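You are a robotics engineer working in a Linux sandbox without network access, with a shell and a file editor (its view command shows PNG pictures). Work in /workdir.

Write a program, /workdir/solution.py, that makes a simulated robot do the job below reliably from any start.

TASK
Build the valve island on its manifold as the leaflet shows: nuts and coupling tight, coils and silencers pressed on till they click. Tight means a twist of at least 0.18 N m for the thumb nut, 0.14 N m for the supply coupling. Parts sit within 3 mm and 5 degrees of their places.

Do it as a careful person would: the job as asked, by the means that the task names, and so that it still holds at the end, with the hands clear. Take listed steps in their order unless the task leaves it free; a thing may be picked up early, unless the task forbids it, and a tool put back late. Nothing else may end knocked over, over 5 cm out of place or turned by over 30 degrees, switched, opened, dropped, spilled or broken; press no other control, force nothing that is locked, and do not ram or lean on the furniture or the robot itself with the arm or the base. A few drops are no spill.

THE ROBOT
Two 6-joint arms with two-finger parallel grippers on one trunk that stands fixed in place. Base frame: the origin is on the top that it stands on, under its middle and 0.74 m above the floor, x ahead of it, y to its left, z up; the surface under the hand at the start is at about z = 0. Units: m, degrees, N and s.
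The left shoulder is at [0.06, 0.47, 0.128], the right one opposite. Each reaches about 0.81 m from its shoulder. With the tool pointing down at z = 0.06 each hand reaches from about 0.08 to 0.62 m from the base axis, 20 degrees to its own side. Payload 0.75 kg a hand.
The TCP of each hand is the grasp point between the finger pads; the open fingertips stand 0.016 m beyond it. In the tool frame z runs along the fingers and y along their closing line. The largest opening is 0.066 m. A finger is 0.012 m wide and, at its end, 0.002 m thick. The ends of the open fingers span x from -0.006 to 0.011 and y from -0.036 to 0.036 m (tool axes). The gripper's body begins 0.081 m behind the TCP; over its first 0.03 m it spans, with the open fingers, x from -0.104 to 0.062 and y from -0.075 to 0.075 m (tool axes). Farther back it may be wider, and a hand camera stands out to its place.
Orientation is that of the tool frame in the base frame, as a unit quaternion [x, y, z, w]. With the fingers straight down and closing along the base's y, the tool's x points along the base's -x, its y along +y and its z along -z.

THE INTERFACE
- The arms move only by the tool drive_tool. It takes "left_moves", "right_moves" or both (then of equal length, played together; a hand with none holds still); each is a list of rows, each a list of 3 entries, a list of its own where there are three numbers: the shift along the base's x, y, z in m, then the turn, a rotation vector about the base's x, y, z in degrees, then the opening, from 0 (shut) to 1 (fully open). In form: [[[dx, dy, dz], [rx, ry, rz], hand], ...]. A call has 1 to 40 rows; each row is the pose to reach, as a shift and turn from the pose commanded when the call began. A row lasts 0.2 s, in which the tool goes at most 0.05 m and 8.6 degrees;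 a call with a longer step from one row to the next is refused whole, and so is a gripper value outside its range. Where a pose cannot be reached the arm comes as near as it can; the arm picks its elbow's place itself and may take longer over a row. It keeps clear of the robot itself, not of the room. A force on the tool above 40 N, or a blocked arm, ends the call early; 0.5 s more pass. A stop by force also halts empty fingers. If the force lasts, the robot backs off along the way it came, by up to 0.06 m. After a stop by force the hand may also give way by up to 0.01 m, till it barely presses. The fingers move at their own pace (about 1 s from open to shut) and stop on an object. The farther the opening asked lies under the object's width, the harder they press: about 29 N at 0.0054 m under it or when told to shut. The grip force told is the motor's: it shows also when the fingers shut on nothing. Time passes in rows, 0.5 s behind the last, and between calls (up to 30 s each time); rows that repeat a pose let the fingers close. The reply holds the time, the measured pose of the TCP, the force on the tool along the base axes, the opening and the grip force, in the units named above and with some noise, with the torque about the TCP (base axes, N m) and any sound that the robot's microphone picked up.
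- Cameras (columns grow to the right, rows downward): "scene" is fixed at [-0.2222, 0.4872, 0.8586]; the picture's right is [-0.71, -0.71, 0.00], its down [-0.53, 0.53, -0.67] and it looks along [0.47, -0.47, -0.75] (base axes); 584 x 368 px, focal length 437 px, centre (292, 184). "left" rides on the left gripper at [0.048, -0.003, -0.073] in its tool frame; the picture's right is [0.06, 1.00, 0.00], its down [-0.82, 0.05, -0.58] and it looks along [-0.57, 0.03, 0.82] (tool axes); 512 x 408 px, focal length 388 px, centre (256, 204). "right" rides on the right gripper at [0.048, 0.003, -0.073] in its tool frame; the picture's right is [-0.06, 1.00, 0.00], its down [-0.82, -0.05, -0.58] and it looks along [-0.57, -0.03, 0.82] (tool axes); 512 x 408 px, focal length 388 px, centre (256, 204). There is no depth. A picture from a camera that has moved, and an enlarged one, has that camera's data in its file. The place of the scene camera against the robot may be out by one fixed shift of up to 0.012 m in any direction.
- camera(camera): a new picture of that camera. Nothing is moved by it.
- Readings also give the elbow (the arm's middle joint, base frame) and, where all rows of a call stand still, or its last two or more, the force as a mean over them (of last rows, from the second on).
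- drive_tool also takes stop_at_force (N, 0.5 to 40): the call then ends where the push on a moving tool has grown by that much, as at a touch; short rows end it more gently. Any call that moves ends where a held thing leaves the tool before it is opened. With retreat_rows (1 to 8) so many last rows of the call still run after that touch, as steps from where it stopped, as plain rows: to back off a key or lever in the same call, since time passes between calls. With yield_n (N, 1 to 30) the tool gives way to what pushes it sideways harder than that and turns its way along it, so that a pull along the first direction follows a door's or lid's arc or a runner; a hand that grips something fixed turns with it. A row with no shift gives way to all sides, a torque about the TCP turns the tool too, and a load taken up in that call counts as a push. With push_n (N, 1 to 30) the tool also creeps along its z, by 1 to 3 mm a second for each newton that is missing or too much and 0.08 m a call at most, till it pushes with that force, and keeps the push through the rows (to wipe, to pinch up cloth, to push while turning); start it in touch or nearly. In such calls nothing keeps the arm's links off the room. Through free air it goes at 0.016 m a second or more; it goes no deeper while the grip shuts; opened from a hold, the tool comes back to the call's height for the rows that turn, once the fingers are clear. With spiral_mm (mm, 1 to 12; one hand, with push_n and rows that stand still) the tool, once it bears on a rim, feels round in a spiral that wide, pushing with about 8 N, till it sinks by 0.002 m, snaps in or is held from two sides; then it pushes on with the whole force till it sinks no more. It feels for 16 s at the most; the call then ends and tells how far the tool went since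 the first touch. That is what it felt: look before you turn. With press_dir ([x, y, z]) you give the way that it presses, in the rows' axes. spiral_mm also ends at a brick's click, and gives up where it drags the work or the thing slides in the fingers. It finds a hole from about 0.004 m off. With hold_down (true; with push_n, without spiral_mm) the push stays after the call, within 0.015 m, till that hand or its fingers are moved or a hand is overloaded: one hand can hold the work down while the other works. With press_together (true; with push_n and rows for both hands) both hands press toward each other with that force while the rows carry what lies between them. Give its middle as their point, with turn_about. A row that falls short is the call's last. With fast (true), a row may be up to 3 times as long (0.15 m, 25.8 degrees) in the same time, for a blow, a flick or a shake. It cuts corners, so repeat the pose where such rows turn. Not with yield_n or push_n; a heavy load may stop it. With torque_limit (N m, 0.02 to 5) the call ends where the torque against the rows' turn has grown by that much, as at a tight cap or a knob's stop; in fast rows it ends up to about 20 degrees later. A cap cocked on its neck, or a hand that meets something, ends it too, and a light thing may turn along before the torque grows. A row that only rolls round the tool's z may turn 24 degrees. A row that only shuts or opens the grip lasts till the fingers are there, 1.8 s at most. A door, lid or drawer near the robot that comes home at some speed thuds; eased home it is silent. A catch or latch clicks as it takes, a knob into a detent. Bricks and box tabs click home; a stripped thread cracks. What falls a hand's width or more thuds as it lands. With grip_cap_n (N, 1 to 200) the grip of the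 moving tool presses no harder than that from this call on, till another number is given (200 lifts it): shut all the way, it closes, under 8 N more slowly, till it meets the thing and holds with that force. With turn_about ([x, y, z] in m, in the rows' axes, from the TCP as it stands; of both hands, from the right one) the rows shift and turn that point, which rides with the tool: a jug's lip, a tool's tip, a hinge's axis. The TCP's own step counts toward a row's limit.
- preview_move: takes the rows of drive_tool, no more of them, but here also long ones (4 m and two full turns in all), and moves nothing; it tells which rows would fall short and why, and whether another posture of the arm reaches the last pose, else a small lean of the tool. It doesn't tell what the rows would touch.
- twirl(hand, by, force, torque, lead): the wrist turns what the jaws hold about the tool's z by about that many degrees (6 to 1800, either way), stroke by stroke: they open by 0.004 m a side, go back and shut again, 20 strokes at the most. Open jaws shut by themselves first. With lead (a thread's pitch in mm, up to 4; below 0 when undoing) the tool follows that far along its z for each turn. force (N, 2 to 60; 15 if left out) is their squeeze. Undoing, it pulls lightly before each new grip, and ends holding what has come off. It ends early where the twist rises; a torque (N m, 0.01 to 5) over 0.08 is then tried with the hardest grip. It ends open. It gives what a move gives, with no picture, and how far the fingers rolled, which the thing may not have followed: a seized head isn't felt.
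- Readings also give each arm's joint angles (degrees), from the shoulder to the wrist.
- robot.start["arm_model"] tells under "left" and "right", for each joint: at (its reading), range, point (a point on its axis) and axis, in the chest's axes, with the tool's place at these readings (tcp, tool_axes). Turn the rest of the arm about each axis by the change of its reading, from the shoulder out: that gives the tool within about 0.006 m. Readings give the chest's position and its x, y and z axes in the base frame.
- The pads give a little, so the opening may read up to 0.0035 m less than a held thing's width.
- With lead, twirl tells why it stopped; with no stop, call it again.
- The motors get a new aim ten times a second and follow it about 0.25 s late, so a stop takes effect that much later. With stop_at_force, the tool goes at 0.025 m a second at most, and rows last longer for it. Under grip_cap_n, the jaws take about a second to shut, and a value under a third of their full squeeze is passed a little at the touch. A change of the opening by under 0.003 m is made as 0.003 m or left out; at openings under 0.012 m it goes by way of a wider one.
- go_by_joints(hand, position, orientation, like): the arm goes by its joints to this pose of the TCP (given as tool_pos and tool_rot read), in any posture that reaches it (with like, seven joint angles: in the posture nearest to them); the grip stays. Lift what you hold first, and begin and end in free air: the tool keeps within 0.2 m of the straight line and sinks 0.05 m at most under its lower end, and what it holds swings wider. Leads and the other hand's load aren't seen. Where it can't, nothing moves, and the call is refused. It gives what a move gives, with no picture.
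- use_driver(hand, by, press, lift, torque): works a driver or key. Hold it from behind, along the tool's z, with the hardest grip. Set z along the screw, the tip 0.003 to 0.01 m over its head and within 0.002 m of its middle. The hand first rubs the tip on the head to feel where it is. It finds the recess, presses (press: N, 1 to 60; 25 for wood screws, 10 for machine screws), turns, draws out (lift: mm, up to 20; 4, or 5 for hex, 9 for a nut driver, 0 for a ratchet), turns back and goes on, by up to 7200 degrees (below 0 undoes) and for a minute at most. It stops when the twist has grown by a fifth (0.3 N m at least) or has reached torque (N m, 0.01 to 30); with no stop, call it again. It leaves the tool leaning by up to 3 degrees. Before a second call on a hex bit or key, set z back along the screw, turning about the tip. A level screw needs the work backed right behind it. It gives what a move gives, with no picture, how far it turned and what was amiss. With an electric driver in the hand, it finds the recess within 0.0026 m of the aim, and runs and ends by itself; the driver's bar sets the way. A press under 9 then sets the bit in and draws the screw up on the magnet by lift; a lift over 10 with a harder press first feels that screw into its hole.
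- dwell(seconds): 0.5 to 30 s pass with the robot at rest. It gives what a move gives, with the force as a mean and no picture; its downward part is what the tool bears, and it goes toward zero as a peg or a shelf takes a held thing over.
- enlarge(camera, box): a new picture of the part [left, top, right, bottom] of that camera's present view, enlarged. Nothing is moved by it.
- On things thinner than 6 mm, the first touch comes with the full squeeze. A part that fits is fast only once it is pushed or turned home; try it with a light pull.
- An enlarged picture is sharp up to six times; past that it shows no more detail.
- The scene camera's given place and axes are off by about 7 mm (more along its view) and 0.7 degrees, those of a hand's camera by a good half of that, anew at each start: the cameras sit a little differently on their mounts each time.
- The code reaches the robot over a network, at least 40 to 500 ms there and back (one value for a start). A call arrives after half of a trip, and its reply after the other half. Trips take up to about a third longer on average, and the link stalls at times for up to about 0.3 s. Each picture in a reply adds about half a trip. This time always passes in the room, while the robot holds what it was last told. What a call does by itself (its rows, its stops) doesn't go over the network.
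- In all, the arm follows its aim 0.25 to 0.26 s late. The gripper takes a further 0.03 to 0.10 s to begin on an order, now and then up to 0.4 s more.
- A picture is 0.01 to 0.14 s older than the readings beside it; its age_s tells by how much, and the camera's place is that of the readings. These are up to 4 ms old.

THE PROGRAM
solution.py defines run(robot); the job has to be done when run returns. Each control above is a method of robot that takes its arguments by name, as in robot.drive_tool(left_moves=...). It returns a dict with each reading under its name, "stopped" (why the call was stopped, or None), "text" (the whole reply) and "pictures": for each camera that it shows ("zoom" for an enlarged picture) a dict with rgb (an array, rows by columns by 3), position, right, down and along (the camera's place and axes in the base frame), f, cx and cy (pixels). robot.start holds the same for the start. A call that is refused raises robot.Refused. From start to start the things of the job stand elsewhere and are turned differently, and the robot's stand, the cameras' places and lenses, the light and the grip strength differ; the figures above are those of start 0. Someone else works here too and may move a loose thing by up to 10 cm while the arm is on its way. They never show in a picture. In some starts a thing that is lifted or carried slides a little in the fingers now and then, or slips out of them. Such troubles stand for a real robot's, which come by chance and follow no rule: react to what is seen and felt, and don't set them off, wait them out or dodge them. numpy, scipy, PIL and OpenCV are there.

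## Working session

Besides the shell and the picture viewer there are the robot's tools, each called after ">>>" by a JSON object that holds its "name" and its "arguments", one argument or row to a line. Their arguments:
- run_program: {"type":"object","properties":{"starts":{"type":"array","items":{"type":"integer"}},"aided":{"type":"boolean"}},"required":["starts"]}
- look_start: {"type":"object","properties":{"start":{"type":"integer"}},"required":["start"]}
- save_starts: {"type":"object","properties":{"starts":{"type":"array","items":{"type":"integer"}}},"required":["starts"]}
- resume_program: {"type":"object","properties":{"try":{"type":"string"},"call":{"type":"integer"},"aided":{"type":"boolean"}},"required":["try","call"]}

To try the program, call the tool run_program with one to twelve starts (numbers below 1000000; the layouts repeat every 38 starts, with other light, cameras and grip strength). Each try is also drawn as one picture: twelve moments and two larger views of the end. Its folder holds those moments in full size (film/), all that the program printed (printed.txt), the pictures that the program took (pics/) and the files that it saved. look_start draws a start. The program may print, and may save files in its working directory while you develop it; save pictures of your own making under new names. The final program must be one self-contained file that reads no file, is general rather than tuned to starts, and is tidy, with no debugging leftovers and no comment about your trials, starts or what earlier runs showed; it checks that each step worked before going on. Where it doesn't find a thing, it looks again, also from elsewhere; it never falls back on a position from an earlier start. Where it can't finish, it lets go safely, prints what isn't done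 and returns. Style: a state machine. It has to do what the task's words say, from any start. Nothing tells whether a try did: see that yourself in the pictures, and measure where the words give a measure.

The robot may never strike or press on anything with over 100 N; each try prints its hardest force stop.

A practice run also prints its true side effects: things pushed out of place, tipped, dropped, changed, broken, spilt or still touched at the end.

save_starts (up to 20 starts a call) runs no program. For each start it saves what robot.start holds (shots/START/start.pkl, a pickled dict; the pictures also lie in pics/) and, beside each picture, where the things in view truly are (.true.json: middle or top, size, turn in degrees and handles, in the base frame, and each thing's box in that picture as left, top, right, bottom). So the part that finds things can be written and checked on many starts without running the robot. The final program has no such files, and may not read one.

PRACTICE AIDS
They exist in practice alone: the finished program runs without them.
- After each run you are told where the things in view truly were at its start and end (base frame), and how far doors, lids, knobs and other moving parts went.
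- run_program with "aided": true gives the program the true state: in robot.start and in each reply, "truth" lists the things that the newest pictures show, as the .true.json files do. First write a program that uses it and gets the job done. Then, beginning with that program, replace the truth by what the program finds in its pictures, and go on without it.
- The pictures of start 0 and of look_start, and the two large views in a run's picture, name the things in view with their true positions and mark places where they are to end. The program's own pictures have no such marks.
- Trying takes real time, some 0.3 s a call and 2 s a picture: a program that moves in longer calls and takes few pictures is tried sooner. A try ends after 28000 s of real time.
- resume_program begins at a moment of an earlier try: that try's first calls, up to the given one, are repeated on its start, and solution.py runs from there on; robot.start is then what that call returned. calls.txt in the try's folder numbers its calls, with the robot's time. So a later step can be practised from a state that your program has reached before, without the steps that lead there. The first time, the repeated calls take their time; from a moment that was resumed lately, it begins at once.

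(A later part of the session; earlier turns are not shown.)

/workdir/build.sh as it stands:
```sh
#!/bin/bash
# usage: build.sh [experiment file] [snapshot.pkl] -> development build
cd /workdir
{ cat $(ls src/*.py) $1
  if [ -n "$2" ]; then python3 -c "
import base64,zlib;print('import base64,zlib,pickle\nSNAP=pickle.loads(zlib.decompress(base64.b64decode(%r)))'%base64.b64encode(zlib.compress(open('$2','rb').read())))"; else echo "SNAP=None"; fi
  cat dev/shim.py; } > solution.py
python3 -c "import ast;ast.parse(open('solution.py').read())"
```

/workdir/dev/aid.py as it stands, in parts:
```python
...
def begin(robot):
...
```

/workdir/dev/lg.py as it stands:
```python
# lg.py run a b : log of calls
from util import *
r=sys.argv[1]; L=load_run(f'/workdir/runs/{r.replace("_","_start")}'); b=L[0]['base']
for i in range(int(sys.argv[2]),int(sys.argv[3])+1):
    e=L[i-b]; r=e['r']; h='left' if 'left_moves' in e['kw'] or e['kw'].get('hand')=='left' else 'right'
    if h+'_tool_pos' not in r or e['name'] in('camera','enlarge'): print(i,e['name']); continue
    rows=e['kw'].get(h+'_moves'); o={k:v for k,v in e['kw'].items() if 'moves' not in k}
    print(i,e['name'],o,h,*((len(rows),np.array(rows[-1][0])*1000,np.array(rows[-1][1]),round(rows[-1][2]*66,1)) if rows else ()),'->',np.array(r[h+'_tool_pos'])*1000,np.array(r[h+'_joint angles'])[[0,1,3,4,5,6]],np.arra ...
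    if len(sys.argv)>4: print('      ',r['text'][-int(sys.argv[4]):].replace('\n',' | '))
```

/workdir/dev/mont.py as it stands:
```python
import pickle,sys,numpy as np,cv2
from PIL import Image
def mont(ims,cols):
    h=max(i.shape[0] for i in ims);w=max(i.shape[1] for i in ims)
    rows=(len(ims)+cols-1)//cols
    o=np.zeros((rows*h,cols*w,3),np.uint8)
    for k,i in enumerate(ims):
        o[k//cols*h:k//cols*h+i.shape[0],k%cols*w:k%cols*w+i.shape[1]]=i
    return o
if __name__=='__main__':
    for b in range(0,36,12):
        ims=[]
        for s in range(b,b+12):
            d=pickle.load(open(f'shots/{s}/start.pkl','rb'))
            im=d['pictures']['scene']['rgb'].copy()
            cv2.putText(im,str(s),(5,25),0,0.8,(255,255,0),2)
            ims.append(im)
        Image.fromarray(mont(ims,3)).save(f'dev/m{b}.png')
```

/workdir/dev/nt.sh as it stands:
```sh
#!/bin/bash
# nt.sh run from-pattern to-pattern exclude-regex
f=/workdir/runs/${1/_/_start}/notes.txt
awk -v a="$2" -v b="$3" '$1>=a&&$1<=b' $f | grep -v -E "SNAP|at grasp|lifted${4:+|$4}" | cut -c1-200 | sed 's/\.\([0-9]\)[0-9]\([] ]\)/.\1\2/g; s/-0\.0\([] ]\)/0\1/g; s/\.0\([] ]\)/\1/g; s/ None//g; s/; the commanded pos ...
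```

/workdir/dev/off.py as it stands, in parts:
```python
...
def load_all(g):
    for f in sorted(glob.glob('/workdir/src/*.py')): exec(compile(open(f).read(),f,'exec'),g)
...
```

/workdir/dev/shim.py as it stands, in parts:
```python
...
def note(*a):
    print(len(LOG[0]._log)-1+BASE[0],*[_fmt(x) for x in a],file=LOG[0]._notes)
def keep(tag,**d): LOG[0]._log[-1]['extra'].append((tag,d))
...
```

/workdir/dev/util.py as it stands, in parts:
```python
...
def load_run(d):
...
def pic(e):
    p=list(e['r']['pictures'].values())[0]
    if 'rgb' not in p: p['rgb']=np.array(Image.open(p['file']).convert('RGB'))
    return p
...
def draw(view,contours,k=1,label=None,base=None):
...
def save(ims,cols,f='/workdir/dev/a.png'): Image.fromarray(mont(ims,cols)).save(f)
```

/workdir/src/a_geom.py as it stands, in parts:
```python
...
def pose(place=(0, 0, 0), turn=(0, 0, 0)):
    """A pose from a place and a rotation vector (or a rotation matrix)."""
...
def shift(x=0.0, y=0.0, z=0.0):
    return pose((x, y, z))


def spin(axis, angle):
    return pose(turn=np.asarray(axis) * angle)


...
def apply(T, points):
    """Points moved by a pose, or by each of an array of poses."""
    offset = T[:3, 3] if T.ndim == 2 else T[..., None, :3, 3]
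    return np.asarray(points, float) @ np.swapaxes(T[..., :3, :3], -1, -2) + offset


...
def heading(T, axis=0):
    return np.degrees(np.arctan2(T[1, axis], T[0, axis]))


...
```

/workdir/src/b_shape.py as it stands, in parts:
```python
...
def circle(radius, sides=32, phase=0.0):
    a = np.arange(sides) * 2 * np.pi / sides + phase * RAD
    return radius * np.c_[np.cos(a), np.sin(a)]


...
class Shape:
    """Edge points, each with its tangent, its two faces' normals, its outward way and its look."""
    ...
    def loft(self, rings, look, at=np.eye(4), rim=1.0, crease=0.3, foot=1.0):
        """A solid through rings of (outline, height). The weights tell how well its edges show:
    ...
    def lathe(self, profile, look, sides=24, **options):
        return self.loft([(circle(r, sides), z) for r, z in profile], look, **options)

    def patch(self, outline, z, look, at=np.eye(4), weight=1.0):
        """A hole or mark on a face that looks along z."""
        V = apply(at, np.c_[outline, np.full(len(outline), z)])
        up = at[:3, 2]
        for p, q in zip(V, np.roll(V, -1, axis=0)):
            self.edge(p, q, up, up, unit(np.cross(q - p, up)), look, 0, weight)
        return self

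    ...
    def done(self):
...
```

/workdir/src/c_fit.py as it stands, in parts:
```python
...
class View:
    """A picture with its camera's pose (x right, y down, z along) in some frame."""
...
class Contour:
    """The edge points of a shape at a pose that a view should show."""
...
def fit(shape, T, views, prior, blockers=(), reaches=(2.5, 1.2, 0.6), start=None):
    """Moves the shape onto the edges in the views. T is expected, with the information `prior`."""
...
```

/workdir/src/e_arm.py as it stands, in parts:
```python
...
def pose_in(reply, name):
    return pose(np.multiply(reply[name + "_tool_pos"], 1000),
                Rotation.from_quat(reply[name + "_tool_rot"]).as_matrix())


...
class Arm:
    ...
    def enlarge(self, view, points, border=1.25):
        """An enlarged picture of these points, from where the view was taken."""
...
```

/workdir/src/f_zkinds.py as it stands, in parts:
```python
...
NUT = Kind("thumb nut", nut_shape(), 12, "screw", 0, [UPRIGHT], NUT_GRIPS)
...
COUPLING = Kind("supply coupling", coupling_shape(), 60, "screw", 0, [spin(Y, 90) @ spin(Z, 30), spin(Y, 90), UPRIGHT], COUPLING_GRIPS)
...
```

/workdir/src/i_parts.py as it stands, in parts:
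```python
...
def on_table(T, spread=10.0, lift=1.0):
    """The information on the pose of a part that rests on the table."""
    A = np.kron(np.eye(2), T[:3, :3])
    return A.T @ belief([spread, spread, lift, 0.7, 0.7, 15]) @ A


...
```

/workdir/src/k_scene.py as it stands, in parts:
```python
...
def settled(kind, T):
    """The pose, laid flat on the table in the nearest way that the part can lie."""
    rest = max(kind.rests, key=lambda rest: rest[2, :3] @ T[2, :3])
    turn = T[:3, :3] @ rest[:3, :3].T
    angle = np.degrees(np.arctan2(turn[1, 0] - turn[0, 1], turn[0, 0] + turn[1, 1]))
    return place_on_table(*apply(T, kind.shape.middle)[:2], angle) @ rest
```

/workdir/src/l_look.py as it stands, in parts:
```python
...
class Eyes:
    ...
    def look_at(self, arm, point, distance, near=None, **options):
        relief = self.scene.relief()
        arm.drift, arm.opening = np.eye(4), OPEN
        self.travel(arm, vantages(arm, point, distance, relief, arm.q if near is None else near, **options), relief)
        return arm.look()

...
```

```bash
cd /workdir/dev; ./nt.sh 023_0 0 999; python3 lg.py 023_0 59 80 | cut -c1-220 | grep -n -v xxx | awk '{print $1,$2}' | tr '\n' ' '; python3 - <<'E'
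from util import *
L=load_run('/workdir/runs/023_start0'); print([i+58 for i,e in enumerate(L) if e['name']=='enlarge']); print(L[-1]['r']['text'][-300:])
E
cat ../runs/023_start0/printed.txt
```

```text
64 no clear way for the right arm
64 no clear way for the right arm
64 no clear way for the right arm
64 no clear way for the right arm
64 MOVE supply coupling right 227 8.7 True [120 40 0] [-4.8 2.7 18 34.3 128.3 -15.3]
67 hover supply coupling 23.1 0.5 0.3 2.2 [3.1 5.4 -7 2.2 -1.3 0]
71 gripped 25.7 27 28.5 [-2.1 1.1 -0.1 0 -0.1 -0.3]
75 held 0.5 0.4 72.8 [0.1 -0.2 0.6 0.6 -0.6 0] [-2.9 0.2 0.2 1.7 7 0.8]
77 sunk -5 [0 -0.1 -0.5 -0.4 -0.4 -0.1] [-1.2 -2.5 1.8]
78 released 30.6 [-0.2 0.2 -0.9 -0.3 -0.2 0]
80    TRUE supply coupling [109 37 19] -122 0
80 no clear way for the right arm
80 no clear way for the right arm
80 no clear way for the right arm
1:59 drive_tool 2:60 drive_tool 3:61 drive_tool 4:62 drive_tool 5:63 camera 6:64 enlarge 7:65 drive_tool 8:66 camera 9:67 enlarge 10:68 drive_tool 11:69 drive_tool 12:70 drive_tool 13:71 drive_tool 14:72 drive_tool 15:73 camera 16:74 drive_tool 17:75 camera 18:76 drive_tool 19:77 drive_tool 20:78 drive_tool 21:79 drive_tool 22:80 drive_tool [64, 67]
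h: 0.0306
right_gripper_force: 0.1
right_joint angles: [67.4, 31.6, 0.0, 87.4, 49.9, 68.0, -108.5]
right_elbow: [0.1401, -0.2779, 0.3521]
right joints allow a turn about the tool's z of: [280.0, -60.0]
chest position: [0.0, 0.0, 0.1281]
chest axes: [[1.0, 0.0, 0.0], [0.0, 1.0, 0.0], [0.0, 0.0, 1.0]]
```

```bash
cd /workdir/dev; python3 hv.py 2 1.3 023_0:64,67,73,75
```

```text
(no output)
```

View /workdir/dev/a.png

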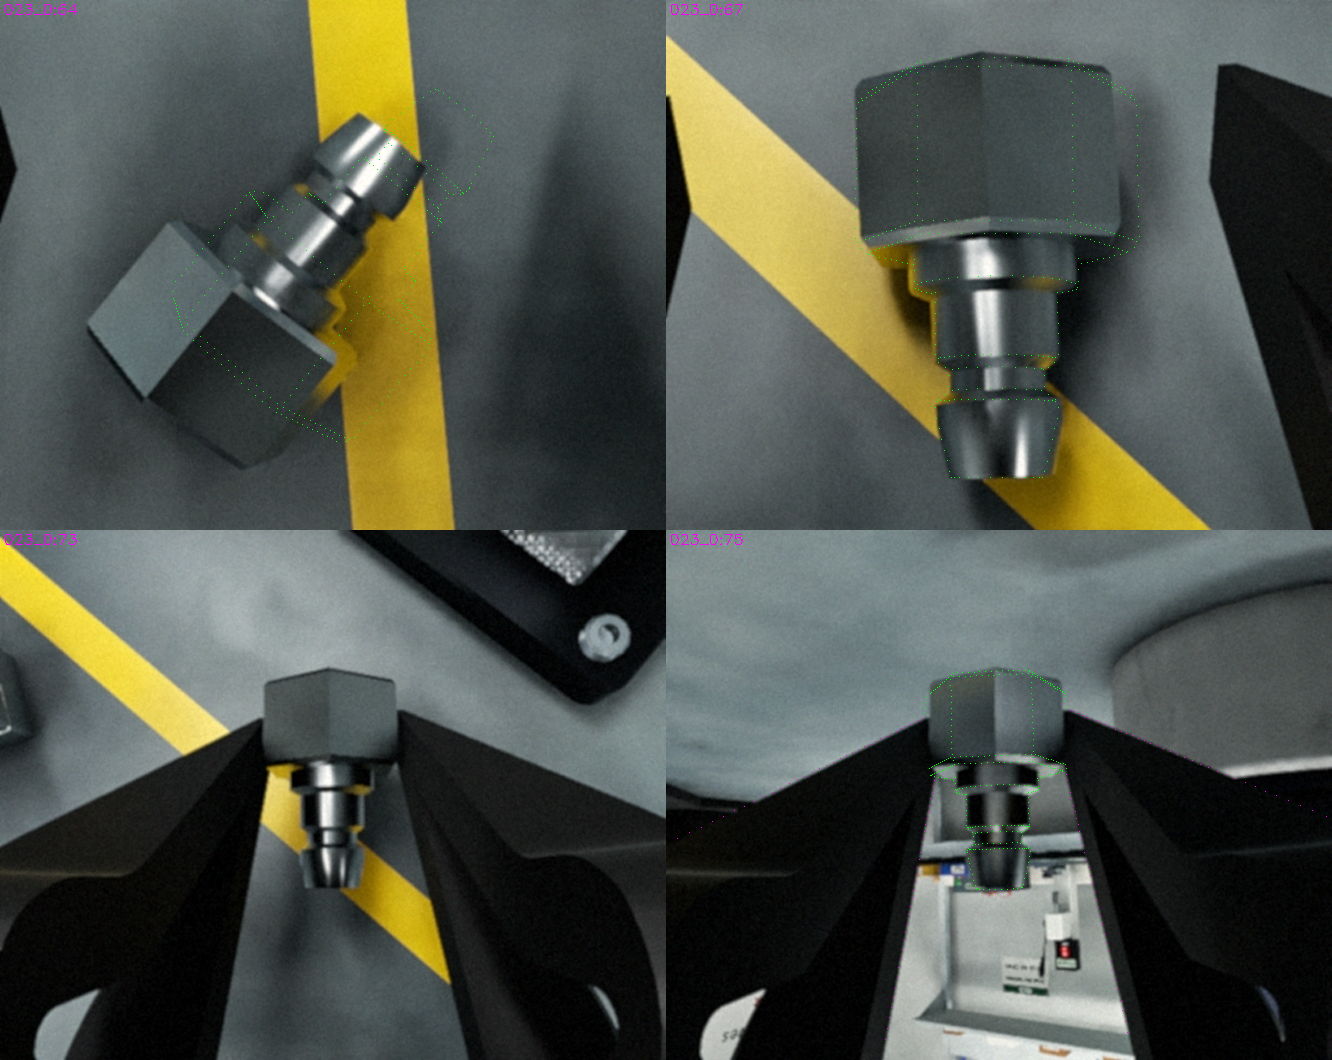

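```bash
cd /workdir; ls runs/023_start0/snap*; cat > dev/e15.py <<'E'

def run(robot):
    scene,eyes=begin(robot)
    part=[p for p in scene.loose if p.kind is COUPLING][0]; arm=scene.arms[1]
    for az,sl in ((0,8),(120,35),(240,35),(0,50)):
        try:
            v=eyes.look_at(arm,np.r_[part.place,12],165,azimuths=range(az-60,az+60,15) if sl>10 else range(0,360,15),slants=(sl,sl+10))
            z=arm.enlarge(v,apply(part.T,part.kind.shape.corners),1.5); keep('check',kind=part.kind.name,T=part.T,camera=z.camera)
        except Trouble as t: note(t)
E
./build.sh "dev/aid.py dev/e15.py" runs/023_start0/snap_80.pkl
```

```text
runs/023_start0/snap_72.pkl
runs/023_start0/snap_80.pkl
```

>>> {"name": "resume_program", "arguments": {
  "try": "023_start0",
  "call": 80,
  "aided": true
}}

```text
start 0: the program ran to its end; ended at 207 s after 6 calls; force stops 0; side effects: none; picture: runs/024_start0/film.png
truly, at the start (base frame, m): silver air valve middle [0.202, 0.279, 0.03], turned 173.0 degrees; red air valve middle [0.282, 0.197, 0.03], turned 130.0 degrees; silver air valve middle [0.132, -0.086, 0.03], turned -121.0 degrees; blanking block middle [0.432, 0.22, 0.015], turned -137.0 degrees; clamp bar middle [0.301, 0.395, 0.005], turned -156.0 degrees; thumb nut middle [0.458, 0.155, 0.008], turned -27.0 degrees; thumb nut middle [0.423, 0.052, 0.008], turned -139.0 degrees; solenoid coil middle [0.404, -0.064, 0.014], turned -114.0 degrees; solenoid coil middle [0.443, -0.256, 0.014], turned -73.0 degrees; solenoid coil middle [0.387, -0.316, 0.014], turned -163.0 degrees; exhaust silencer middle [0.431, -0.395, 0.009], turned -20.0 degrees; exhaust silencer middle [0.235, -0.524, 0.009], turned -95.0 degrees; supply coupling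 middle [0.185, -0.179, 0.012], turned -45.0 degrees; leaflet middle [0.593, -0.107, 0.133], turned -86.0 degrees
truly, at the end (base frame, m): silver air valve middle [0.202, 0.279, 0.03], turned 173.0 degrees; red air valve middle [0.282, 0.197, 0.03], turned 130.0 degrees; silver air valve middle [0.132, -0.086, 0.03], turned -121.0 degrees; blanking block middle [0.432, 0.22, 0.015], turned -137.0 degrees; clamp bar middle [0.301, 0.395, 0.005], turned -156.0 degrees; thumb nut middle [0.458, 0.155, 0.008], turned -27.0 degrees; thumb nut middle [0.423, 0.052, 0.008], turned -139.0 degrees; solenoid coil middle [0.404, -0.064, 0.014], turned -114.0 degrees; solenoid coil middle [0.443, -0.256, 0.014], turned -73.0 degrees; solenoid coil middle [0.387, -0.316, 0.014], turned -163.0 degrees; exhaust silencer middle [0.431, -0.395, 0.009], turned -20.0 degrees; exhaust silencer middle [0.235, -0.524, 0.009], turned -95.0 degrees; supply coupling middle [0.109, 0.037, 0.019], turned -122.0 degrees
```

```bash
cd /workdir/dev; ./nt.sh 024_0 0 999; python3 hv.py 2 1 024_0:83,86
```

```text
86 no clear way for the right arm
86 no clear way for the right arm
```

View /workdir/dev/a.png

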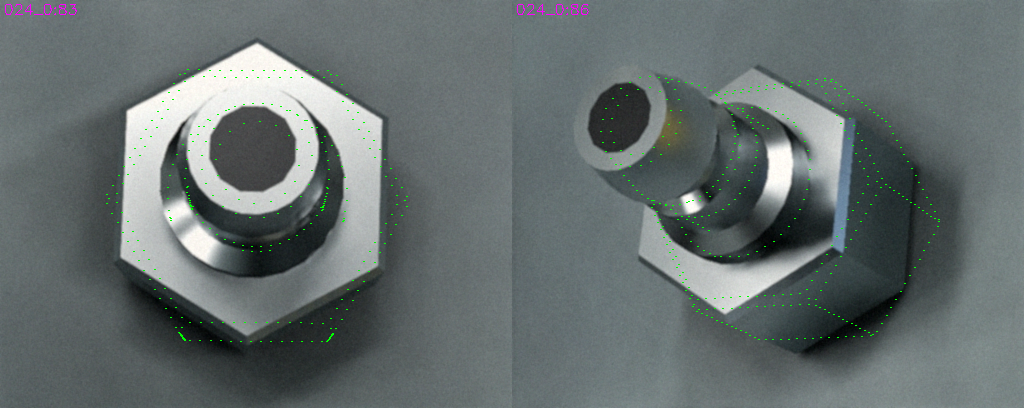

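```bash
cd /workdir/dev; ./nt.sh 022_0 205 330 "nudged|island|held|error" | cut -c1-170
```

```text
208 check thumb nut ((thumb nut 95) (silencer 33) (coil 1)) 0.8 0.8 [4.8 6.4 0 0 0 29]
208    TRUE thumb nut [458 155 8] -27 0
208    TRUE thumb nut [423 52 8] -139 0
208 MOVE thumb nut 1 left 0 0 False [285.6 29.7 76]
211 hover thumb nut 95.4 0.8 0.7 3.1 [-0.1 0.3 0 0 0 -30.9]
213 gripped 24.8 25.4 28.7 [-0.7 -1.1 0.5 0.4 -0.1 -0.1]
214 strokes -166 166 300
221 dipped [-0.8 0 9.9 -0.1 -0.8 0.1] [1 -0.1 1.9]
222 pushed 4 [-0.8 0 10 -0.1 -0.7 0.1] [1.8 -2.1 8.7]
223 stroke 299.3 [-0.8 0 8.8 -0.5 0.1] 0 [3.2 -6.4 12.8] 24.7
223    TRUE thumb nut [277 28 90] -113 0
227 regrip [-0.8 -0.9 5.9 -0.4 -1.1] 24.70
228 stroke 299.1 [-0.8 -0.1 5.4 -0.8 0] 0 [2.8 -6 2.5] 24.3
228    TRUE thumb nut [277 28 89] -47 0
232 regrip [-0.8 0 4.5 -0.5 -1] 24.30
233 stroke 299.6 [-0.8 0 3.9 -0.7 0] 0 [1.1 -2.7 0.2] 24.3
233    TRUE thumb nut [277 28 88] 14 0
238 stroke 299.2 [-1 0.1 3.7 -0.7 0] 0 [1.6 -4.2 0] 24.3
238    TRUE thumb nut [277 28 87] 74 0
243 stroke 299 [-0.7 -0.1 1.4 -0.8 0] 0 [2.6 -5 0.2] 24.3
243    TRUE thumb nut [277 28 86] 135 0
248 stroke 299.1 [-0.3 -0.3 0.4 -1.1 0.2] 0 [0.7 -2.3 0.5] 24.5
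248    TRUE thumb nut [277 28 85] -165 0
253 stroke 299.2 [-0.6 -0.1 -0.5 -1.1 0.2] 0 [4.2 -8.1 0.9] 24.3
253    TRUE thumb nut [277 28 84] -106 0
258 stroke 299.2 [-0.7 0.1 -0.1 -0.9 0] -0.1 [2.1 -4.4 0.1] 24.3
258    TRUE thumb nut [277 28 83] -45 0
263 stroke 4.8 [-0.5 -0.2 -0.8 -0.6 -1.2] 0.1 [-0.1 1.2 1.2] 24.5 stopped in row 3 (left hand): the torque grew by the amount asked
263    TRUE thumb nut [277 28 83] -50 0
265 tighten 1 146 -1 0.04x
265    TRUE thumb nut [277 28 83] -50 0
266 tighten 1.5 145.9 -1.4 -0.06x
266    TRUE thumb nut [277 28 83] -50 0
267 tighten 2 145.3 -1.3 -0.12x
267    TRUE thumb nut [277 28 83] -50 0
268 tighten 2 144.6 -1.2 -0.05x
268    TRUE thumb nut [277 28 83] -51 0
269 tighten 2 144.3 -1.7 -0.08x
269    TRUE thumb nut [277 28 83] -51 0
270 tighten 2 143.7 -1.3 -0.11x
270    TRUE thumb nut [277 28 83] -52 0
271 tighten 2 143 -1.2 -0.09x
271    TRUE thumb nut [277 28 83] -52 0
272 tighten 2 142.3 -1.3 -0.10x
272    TRUE thumb nut [277 28 83] -53 0
273 tighten 2.5 141.2 -1.3 -0.06x
273    TRUE thumb nut [277 28 83] -54 0
274 tighten 2.5 140.3 -1.6 -0.11x
274    TRUE thumb nut [277 28 83] -55 0
275 tighten 2.5 139.3 -1.5 -0.11x
275    TRUE thumb nut [277 28 83] -56 0
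276 tighten 3 138 -1.7 -0.09x
276    TRUE thumb nut [277 28 83] -57 0
277 tighten 3 136.8 -1.8 -0.11x
277    TRUE thumb nut [277 28 83] -59 0
278 tighten 3 135.4 -1.5 -0.10x
278    TRUE thumb nut [277 28 83] -60 0
280 released 29.4 [-0.8 -0.3 1.3 -0.4 -1.5 -13.3]
284    TRUE thumb nut [277 28 83] -59 0
286 check thumb nut ((thumb nut 96) (silencer 34) (supply coupling 8)) 0.8 -0.1 [-8 2.9 0 0 0 132.6]
286    TRUE thumb nut [277 28 83] -59 0
286    TRUE thumb nut [423 52 8] -139 0
286 MOVE thumb nut 2 left 0 3.6 True [120 -40 0]
290 hover thumb nut 95 0.8 0.7 2.3 [0.1 0.2 0 0 0 -8.7]
294 gripped 24.8 25.4 29.1 [-0.3 1.6 -2.7 -0.2 -0.2 0]
299 sunk -5 [1 -0.3 -0.2 -0.1 0.1 0.1] [-0.5 6.4 -0.9]
300 released 28.9 [1.2 -1 -0.4 -0.3 0.1 0.2]
302    TRUE thumb nut [277 28 83] -59 0
302    TRUE thumb nut [111 -39 8] -93 0
305 check thumb nut ((thumb nut 36) (supply coupling 21) (silver valve -5)) 0.5 -0.7 [0.6 3.6 0 0 0 -18.9]
305    TRUE thumb nut [277 28 83] -59 0
305    TRUE thumb nut [111 -39 8] -93 0
305 MOVE thumb nut 2 right 2 0 False [285.7 -166.2 76]
308 hover thumb nut 86.1 0.8 0.7 2 [0.5 0.3 0 0 0 4.2]
310 gripped 24.5 25.4 29.2 [-0.7 0.7 0.3 0 0 0.3]
311 strokes -166 166 300
322 dipped [0 0.6 9.1 0 -1.6 1.1] [-1.1 -3 1.7]
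323 pushed 4 [0 0.7 9.1 0 -1.6 1.1] [1.2 2.2 12.1]
324 stroke 299.9 [-1.6 -2.4 8.6 -1 -1.3] 0 [2 5.5 13.1] 24.3
324    TRUE thumb nut [272 -167 94] -143 3
328 regrip [1.2 0.5 7.9 0 -1.9] 0.00
329 stroke 299.4 [0.4 -0.2 7.8 -1 -1.7] 0 [0 0.9 0.6] 0
```

```bash
cd /workdir; cat > dev/e16.py <<'E'

def run(robot):
    r=robot.start; z=pose_in(r,'left')[:3,2]
    for k in range(30):
        r=robot.drive_tool(left_moves=[[[0,0,0],(z*5).tolist(),0]]*4)
        t=[t for t in r['truth'] if t['name']=='thumb nut' and t['centre'][2]>0.05][0]
        note(k,r['left_joint angles'][6],'%.3fx'%(np.array(r['left_torque'])@z),t['yaw'],t['centre'][2]*1000,r.get('heard'),r['stopped'],r['left_force'],r['left_gripper_width']*1000)
        z=pose_in(r,'left')[:3,2]
    note(r['text'])
E
./build.sh "dev/aid.py dev/e16.py"
```

```text
(no output)
```

>>> {"name": "resume_program", "arguments": {
  "try": "022_start0",
  "call": 264,
  "aided": true
}}

```text
start 0: the program ran to its end; ended at 717 s after 30 calls; force stops 0; side effects: vi nut0 is still touched; picture: runs/025_start0/film.png
truly, at the start (base frame, m): silver air valve middle [0.202, 0.279, 0.03], turned 173.0 degrees; red air valve middle [0.282, 0.197, 0.03], turned 130.0 degrees; silver air valve middle [0.132, -0.086, 0.03], turned -121.0 degrees; blanking block middle [0.432, 0.22, 0.015], turned -137.0 degrees; clamp bar middle [0.301, 0.395, 0.005], turned -156.0 degrees; thumb nut middle [0.458, 0.155, 0.008], turned -27.0 degrees; thumb nut middle [0.423, 0.052, 0.008], turned -139.0 degrees; solenoid coil middle [0.404, -0.064, 0.014], turned -114.0 degrees; solenoid coil middle [0.443, -0.256, 0.014], turned -73.0 degrees; solenoid coil middle [0.387, -0.316, 0.014], turned -163.0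 degrees; exhaust silencer middle [0.431, -0.395, 0.009], turned -20.0 degrees; exhaust silencer middle [0.235, -0.524, 0.009], turned -95.0 degrees; supply coupling middle [0.185, -0.179, 0.012], turned -45.0 degrees; leaflet middle [0.593, -0.107, 0.133], turned -86.0 degrees
truly, at the end (base frame, m): silver air valve middle [0.295, -0.127, 0.074], turned -90.0 degrees; red air valve middle [0.295, -0.051, 0.074], turned -90.0 degrees; silver air valve middle [0.295, -0.013, 0.074], turned -90.0 degrees; blanking block middle [0.295, -0.089, 0.059], turned -90.0 degrees; clamp bar middle [0.276, -0.07, 0.074], turned -90.0 degrees; thumb nut middle [0.277, 0.028, 0.082], turned -95.0 degrees; solenoid coil middle [0.443, -0.256, 0.014], turned -73.0 degrees; solenoid coil middle [0.387, -0.316, 0.014], turned -163.0 degrees; exhaust silencer middle [0.431, -0.395, 0.009], turned -20.0 degrees; exhaust silencer middle [0.235, -0.524, 0.009], turned -95.0 degrees; supply coupling middle [0.185, -0.179, 0.012], turned -45.0 degrees; leaflet middle [0.593, -0.107, 0.133], turned -86.0 degrees
```

```bash
cd /workdir/dev; ./nt.sh 025_0 0 999 | head -31 | cut -c1-120
```

```text
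1 0 141.8 -0.114x -54 83 (0.8 -1.3 -12.10) 24.50
2 1 136.4 -0.139x -58 83 (-1.5 3.5 -15.30) 24.50
3 2 131.3 -0.112x -63 83 (2.2 -5.5 -9.00) 24.50
4 3 126.4 -0.119x -67 83 (1.3 -2.3 -11.20) 24.50
5 4 121.2 -0.200x -71 83 (-2.2 2.9 -15.90) 24.70
6 5 116.2 -0.185x -73 83 (0.1 -2.3 -10.20) 24.80
7 6 111.3 -0.191x -75 83 (0.7 -1.1 -12.70) 24.80
8 7 106.1 -0.151x -77 83 (-0.5 0.5 -14.80) 25.20
9 8 100.8 -0.150x -78 83 (2.1 -4.1 -9.60) 25.20
10 9 95.5 -0.100x -78 83 (0.1 2.4 -16.00) 24.80
11 10 90.2 -0.053x -78 83 (-1.2 3.4 -16.30) 24.50
12 11 85.4 -0.211x -79 83 (1.2 1.3 -14.10) 24.50
13 12 80.5 -0.233x -81 83 (1.8 -0.7 -13.20) 24.50
14 13 75.6 -0.232x -83 83 (1.2 -0.2 -12.60) 24.70
15 14 70.2 -0.240x -84 83 (-0.1 0.4 -12.60) 24.80
16 15 64.9 -0.199x -85 83 (0.9 0.4 -11.60) 24.80
17 16 59.9 -0.181x -85 83 (0.4 1.2 -12.30) 24.80
18 17 54.3 -0.037x -85 83 (1.1 0.1 -10.20) 24.50
19 18 49.6 -0.170x -85 83 (-2.2 4.2 -14.90) 24.10
20 19 44.9 -0.280x -86 83 (0.3 -4 -5.60) 24.30
21 20 39.9 -0.258x -88 83 (-0.3 1.3 -7.20) 24.50
22 21 34.9 -0.242x -89 83 (-1.2 2.5 -7.60) 24.70
23 22 29.4 -0.272x -90 83 (-1.8 1.7 -5.50) 24.80
24 23 24.3 -0.193x -91 83 (-2.9 4.3 -2.90) 24.30
25 24 19.3 -0.235x -91 83 (-1.9 2.2 1.10) 24.00
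26 25 14.5 -0.306x -92 83 (-3.3 6.9 -2.70) 24.00
27 26 9 -0.280x -94 82 (-4.3 6.9 -2.80) 23.80
28 27 3.6 -0.134x -94 83 (-8.8 16.7 -6.60) 22.40
29 28 -1.6 -0.185x -94 82 (-6.3 12.8 -1.30) 21.80
30 29 -6.4 -0.265x -95 82 (-6.2 14 0.50) 21.30
30 clock: 717.4
```

```bash
cd /workdir; cat > dev/e16.py <<'E'

def run(robot):
    r=robot.start; z=pose_in(r,'left')[:3,2]
    for k,tq in enumerate((0.2,0.2,0.25,0.25,0.3,0.3,0.4,0.4)):
        r=robot.twirl(hand='left',by=90,torque=tq,force=60,lead=1.25)
        t=[t for t in r['truth'] if t['name']=='thumb nut' and t['centre'][2]>0.05][0]
        note(k,tq,r['clock'],r['left_joint angles'][6],t['yaw'],t['centre'][2]*1000,r.get('heard'),r['stopped'],np.array(r['left_tool_pos'])*1000,r['left_gripper_width']*1000,r['text'].split('chest axes')[1].split('\n',1)[1:])
    note(r.keys())
E
./build.sh "dev/aid.py dev/e16.py"
```

```text
(no output)
```

>>> {"name": "resume_program", "arguments": {
  "try": "022_start0",
  "call": 264,
  "aided": true
}}

```text
start 0: the program ran to its end; ended at 756 s after 8 calls; force stops 0; side effects: vi nut0 is still touched; picture: runs/026_start0/film.png
truly, at the start (base frame, m): silver air valve middle [0.202, 0.279, 0.03], turned 173.0 degrees; red air valve middle [0.282, 0.197, 0.03], turned 130.0 degrees; silver air valve middle [0.132, -0.086, 0.03], turned -121.0 degrees; blanking block middle [0.432, 0.22, 0.015], turned -137.0 degrees; clamp bar middle [0.301, 0.395, 0.005], turned -156.0 degrees; thumb nut middle [0.458, 0.155, 0.008], turned -27.0 degrees; thumb nut middle [0.423, 0.052, 0.008], turned -139.0 degrees; solenoid coil middle [0.404, -0.064, 0.014], turned -114.0 degrees; solenoid coil middle [0.443, -0.256, 0.014], turned -73.0 degrees; solenoid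 coil middle [0.387, -0.316, 0.014], turned -163.0 degrees; exhaust silencer middle [0.431, -0.395, 0.009], turned -20.0 degrees; exhaust silencer middle [0.235, -0.524, 0.009], turned -95.0 degrees; supply coupling middle [0.185, -0.179, 0.012], turned -45.0 degrees; leaflet middle [0.593, -0.107, 0.133], turned -86.0 degrees
truly, at the end (base frame, m): silver air valve middle [0.295, -0.127, 0.074], turned -90.0 degrees; red air valve middle [0.295, -0.051, 0.074], turned -90.0 degrees; silver air valve middle [0.295, -0.013, 0.074], turned -90.0 degrees; blanking block middle [0.295, -0.089, 0.059], turned -90.0 degrees; clamp bar middle [0.277, -0.071, 0.072], turned -90.0 degrees; thumb nut middle [0.277, 0.028, 0.083], turned 107.0 degrees; solenoid coil middle [0.443, -0.256, 0.014], turned -73.0 degrees; solenoid coil middle [0.387, -0.316, 0.014], turned -163.0 degrees; exhaust silencer middle [0.431, -0.395, 0.009], turned -20.0 degrees; exhaust silencer middle [0.235, -0.524, 0.009], turned -95.0 degrees; supply coupling middle [0.185, -0.179, 0.012], turned -45.0 degrees; leaflet middle [0.593, -0.107, 0.133], turned -86.0 degrees
```

```bash
cd /workdir/dev; cut -c1-600 ../runs/026_start0/notes.txt
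```

```text
1 0 0.20 690.30 116.40 -49.00 83.00 None the twist at the wrist rose to the torque asked for [284.20 33.60 87.50] 38.10 (fingers rolled: 7.0
strokes: 2
stopped: the twist at the wrist rose to the torque asked for)
2 1 0.20 703.90 117.30 -46.00 83.00 None the twist at the wrist rose to the torque asked for [285.70 35.20 87.20] 38.40 (fingers rolled: 0.0
strokes: 2
stopped: the twist at the wrist rose to the torque asked for)
3 2 0.25 717.50 113.40 -46.00 83.00 None the twist at the wrist rose to the torque asked for [287.40 37.00 87.10] 38.20 (fingers rolled: 0.0
strokes: 2
stopped: the twist at the wrist rose to the torque asked for)
4 3 0.25 731.30 107.90 -45.00 83.00 None the twist at the wrist rose to the torque asked for [288.90 37.80 87.10] 38.10 (fingers rolled: 0.0
strokes: 2
stopped: the twist at the wrist rose to the torque asked for)
5 4 0.30 749.70 62.50 107.00 83.00 None the grip shut on nothing [306.00 43.50 86.20] 0.00 (fingers rolled: 7.0
strokes: 1
stopped: the grip shut on nothing)
6 5 0.30 751.80 62.50 107.00 83.00 None the jaws are shut, and hold nothing [305.90 43.60 86.20] 0.00 (fingers rolled: 0.0
strokes: 0
stopped: the jaws are shut, and hold nothing)
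7 6 0.40 754.00 62.50 107.00 83.00 None the jaws are shut, and hold nothing [305.90 43.70 86.10] 0.00 (fingers rolled: 0.0
strokes: 0
stopped: the jaws are shut, and hold nothing)
8 7 0.40 756.00 62.50 107.00 83.00 None the jaws are shut, and hold nothing [305.90 43.80 86.10] 0.00 (fingers rolled: 0.0
strokes: 0
stopped: the jaws are shut, and hold nothing)
8 dict_keys(['stopped', 'text', 'clock', 'left_tool_pos', 'left_tool_rot', 'left_force', 'left_mean force', 'left_torque', 'left_gripper_width', 'left_gripper_force', 'left_joint angles', 'left_elbow', 'right_tool_pos', 'right_tool_rot', 'right_force', 'right_mean force', 'right_torque', 'right_gripper_width', 'right_gripper_force', 'right_joint angles', 'right_elbow', 'chest position', 'chest axes', 'fingers rolled', 'strokes', 'truth', 'pictures'])
```

```bash
cd /workdir
cd dev; grep -h "hover" ../runs/02[0-3]*/notes.txt | sed 's/\[.*//' | awk '{n=NF; k=$3; print k,$(n-3),$(n-2),$(n-1),$n}' | sort | column -c 200
cat > t29.py <<'E'
from off import *
load_all(globals())
def hovers(word):
    for d in sorted(glob.glob('/workdir/runs/02[0-9]*')):
        L=load_run(d)
        for i,e in enumerate(L):
            for tag,x in e['extra']:
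                if tag=='hover' and word in x['kind']: yield d[-10:],i+L[0].get('base',0),View(pic(e),x['camera']),x
def nut(R):
    s = Shape()
    s.lathe([(6.5, 0), (6.5, 4)], "brass", foot=0.6)
    s.lathe([(R, 4), (R, 15)], "brass", sides=30, foot=0.6)
    for height, at in ((15, np.eye(4)), (0, spin(X, 180))):
        s.patch(circle(4.45, 24), height, "bore", at=at, weight=3)
    return s.done()
for R in (12.7,12.9,13.05):
    S=nut(R); out=[]
    for d,c,v,x in hovers('nut'):
        T=x['T'].copy(); T0=settled(NUT,T); f=fit(S,T0,[v],on_table(T0,5,4),[],(2.5,1.5,.7,.4),T); out.append((round(f.T[2,3],1),round(f.quality,2)))
    print(R,np.array(out).T)
def coup(R):
    s = Shape()
    s.loft([(circle(r, 6), z) for r, z in ((R-.9, 0), (R, 1), (R, 14.8), (R-.9, 15.8))], "metal", crease=0.5)
    s.lathe([(7.8, 15.8), (7.8, 19.1)], "metal", foot=0, crease=0.2)
    s.lathe([(5.8, 19.1), (5.8, 26), (4.5, 27), (4.5, 29), (5.8, 30), (5.8, 31), (4.3, 37)], "metal", foot=0, crease=0.2)
    s.patch(circle(3.26, 16), 37, "black")
    return s.done()
ims=[]
for R in (13.55,13.86):
  S=coup(R)
  for d,c,v,x in hovers('coupling'):
    if '023' not in d: continue
    T=x['T']; m=apply(T,S.middle); T0=shift(m[0],m[1],12)@spin(Z,heading(T,2))@spin(Y,90)@pose(-S.middle)
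    f=fit(S,T0,[v],on_table(T0,5,4),[],(4,2.5,1.5,.7,.4)); print(R,apply(f.T,S.middle),f.quality); ims.append(draw(v,[Contour(S,f.T,v)],1.4,''))
L=load_run('/workdir/runs/024_start0')
for c in (83,86):
    e=L[c-80]; x=dict(e['extra'])['check']; v=View(pic(e),x['camera']); T0=x['T']@spin(Z,30)
    f=fit(S,T0,[v],on_table(T0,5,4),[],(4,2.5,1.5,.7,.4)); print(c,apply(f.T,S.middle),f.quality); ims.append(draw(v,[Contour(S,f.T,v)],1.4,''))
save(ims[1:],3)
E
python3 t29.py
```

```text
12.7 [[1.5  0.6  1.8  3.9  2.5  2.1 ]
 [0.78 0.78 0.75 0.79 0.75 0.71]]
12.9 [[ 0.1  -0.8   0.6   1.8   2.6   1.4 ]
 [ 0.75  0.76  0.75  0.74  0.82  0.74]]
13.05 [[-0.9  -1.7  -0.5   0.7   1.    0.1 ]
 [ 0.77  0.74  0.71  0.74  0.79  0.72]]
13.55 [ 193.55 -177.71   14.7 ] 0.6742073205740831
13.86 [ 193.7  -177.75   14.08] 0.6215220916122909
83 [118.77  40.59  14.18] 0.5303540934430829
86 [118.51  40.1   19.36] 0.6166320585064886bash: column: command not found
```

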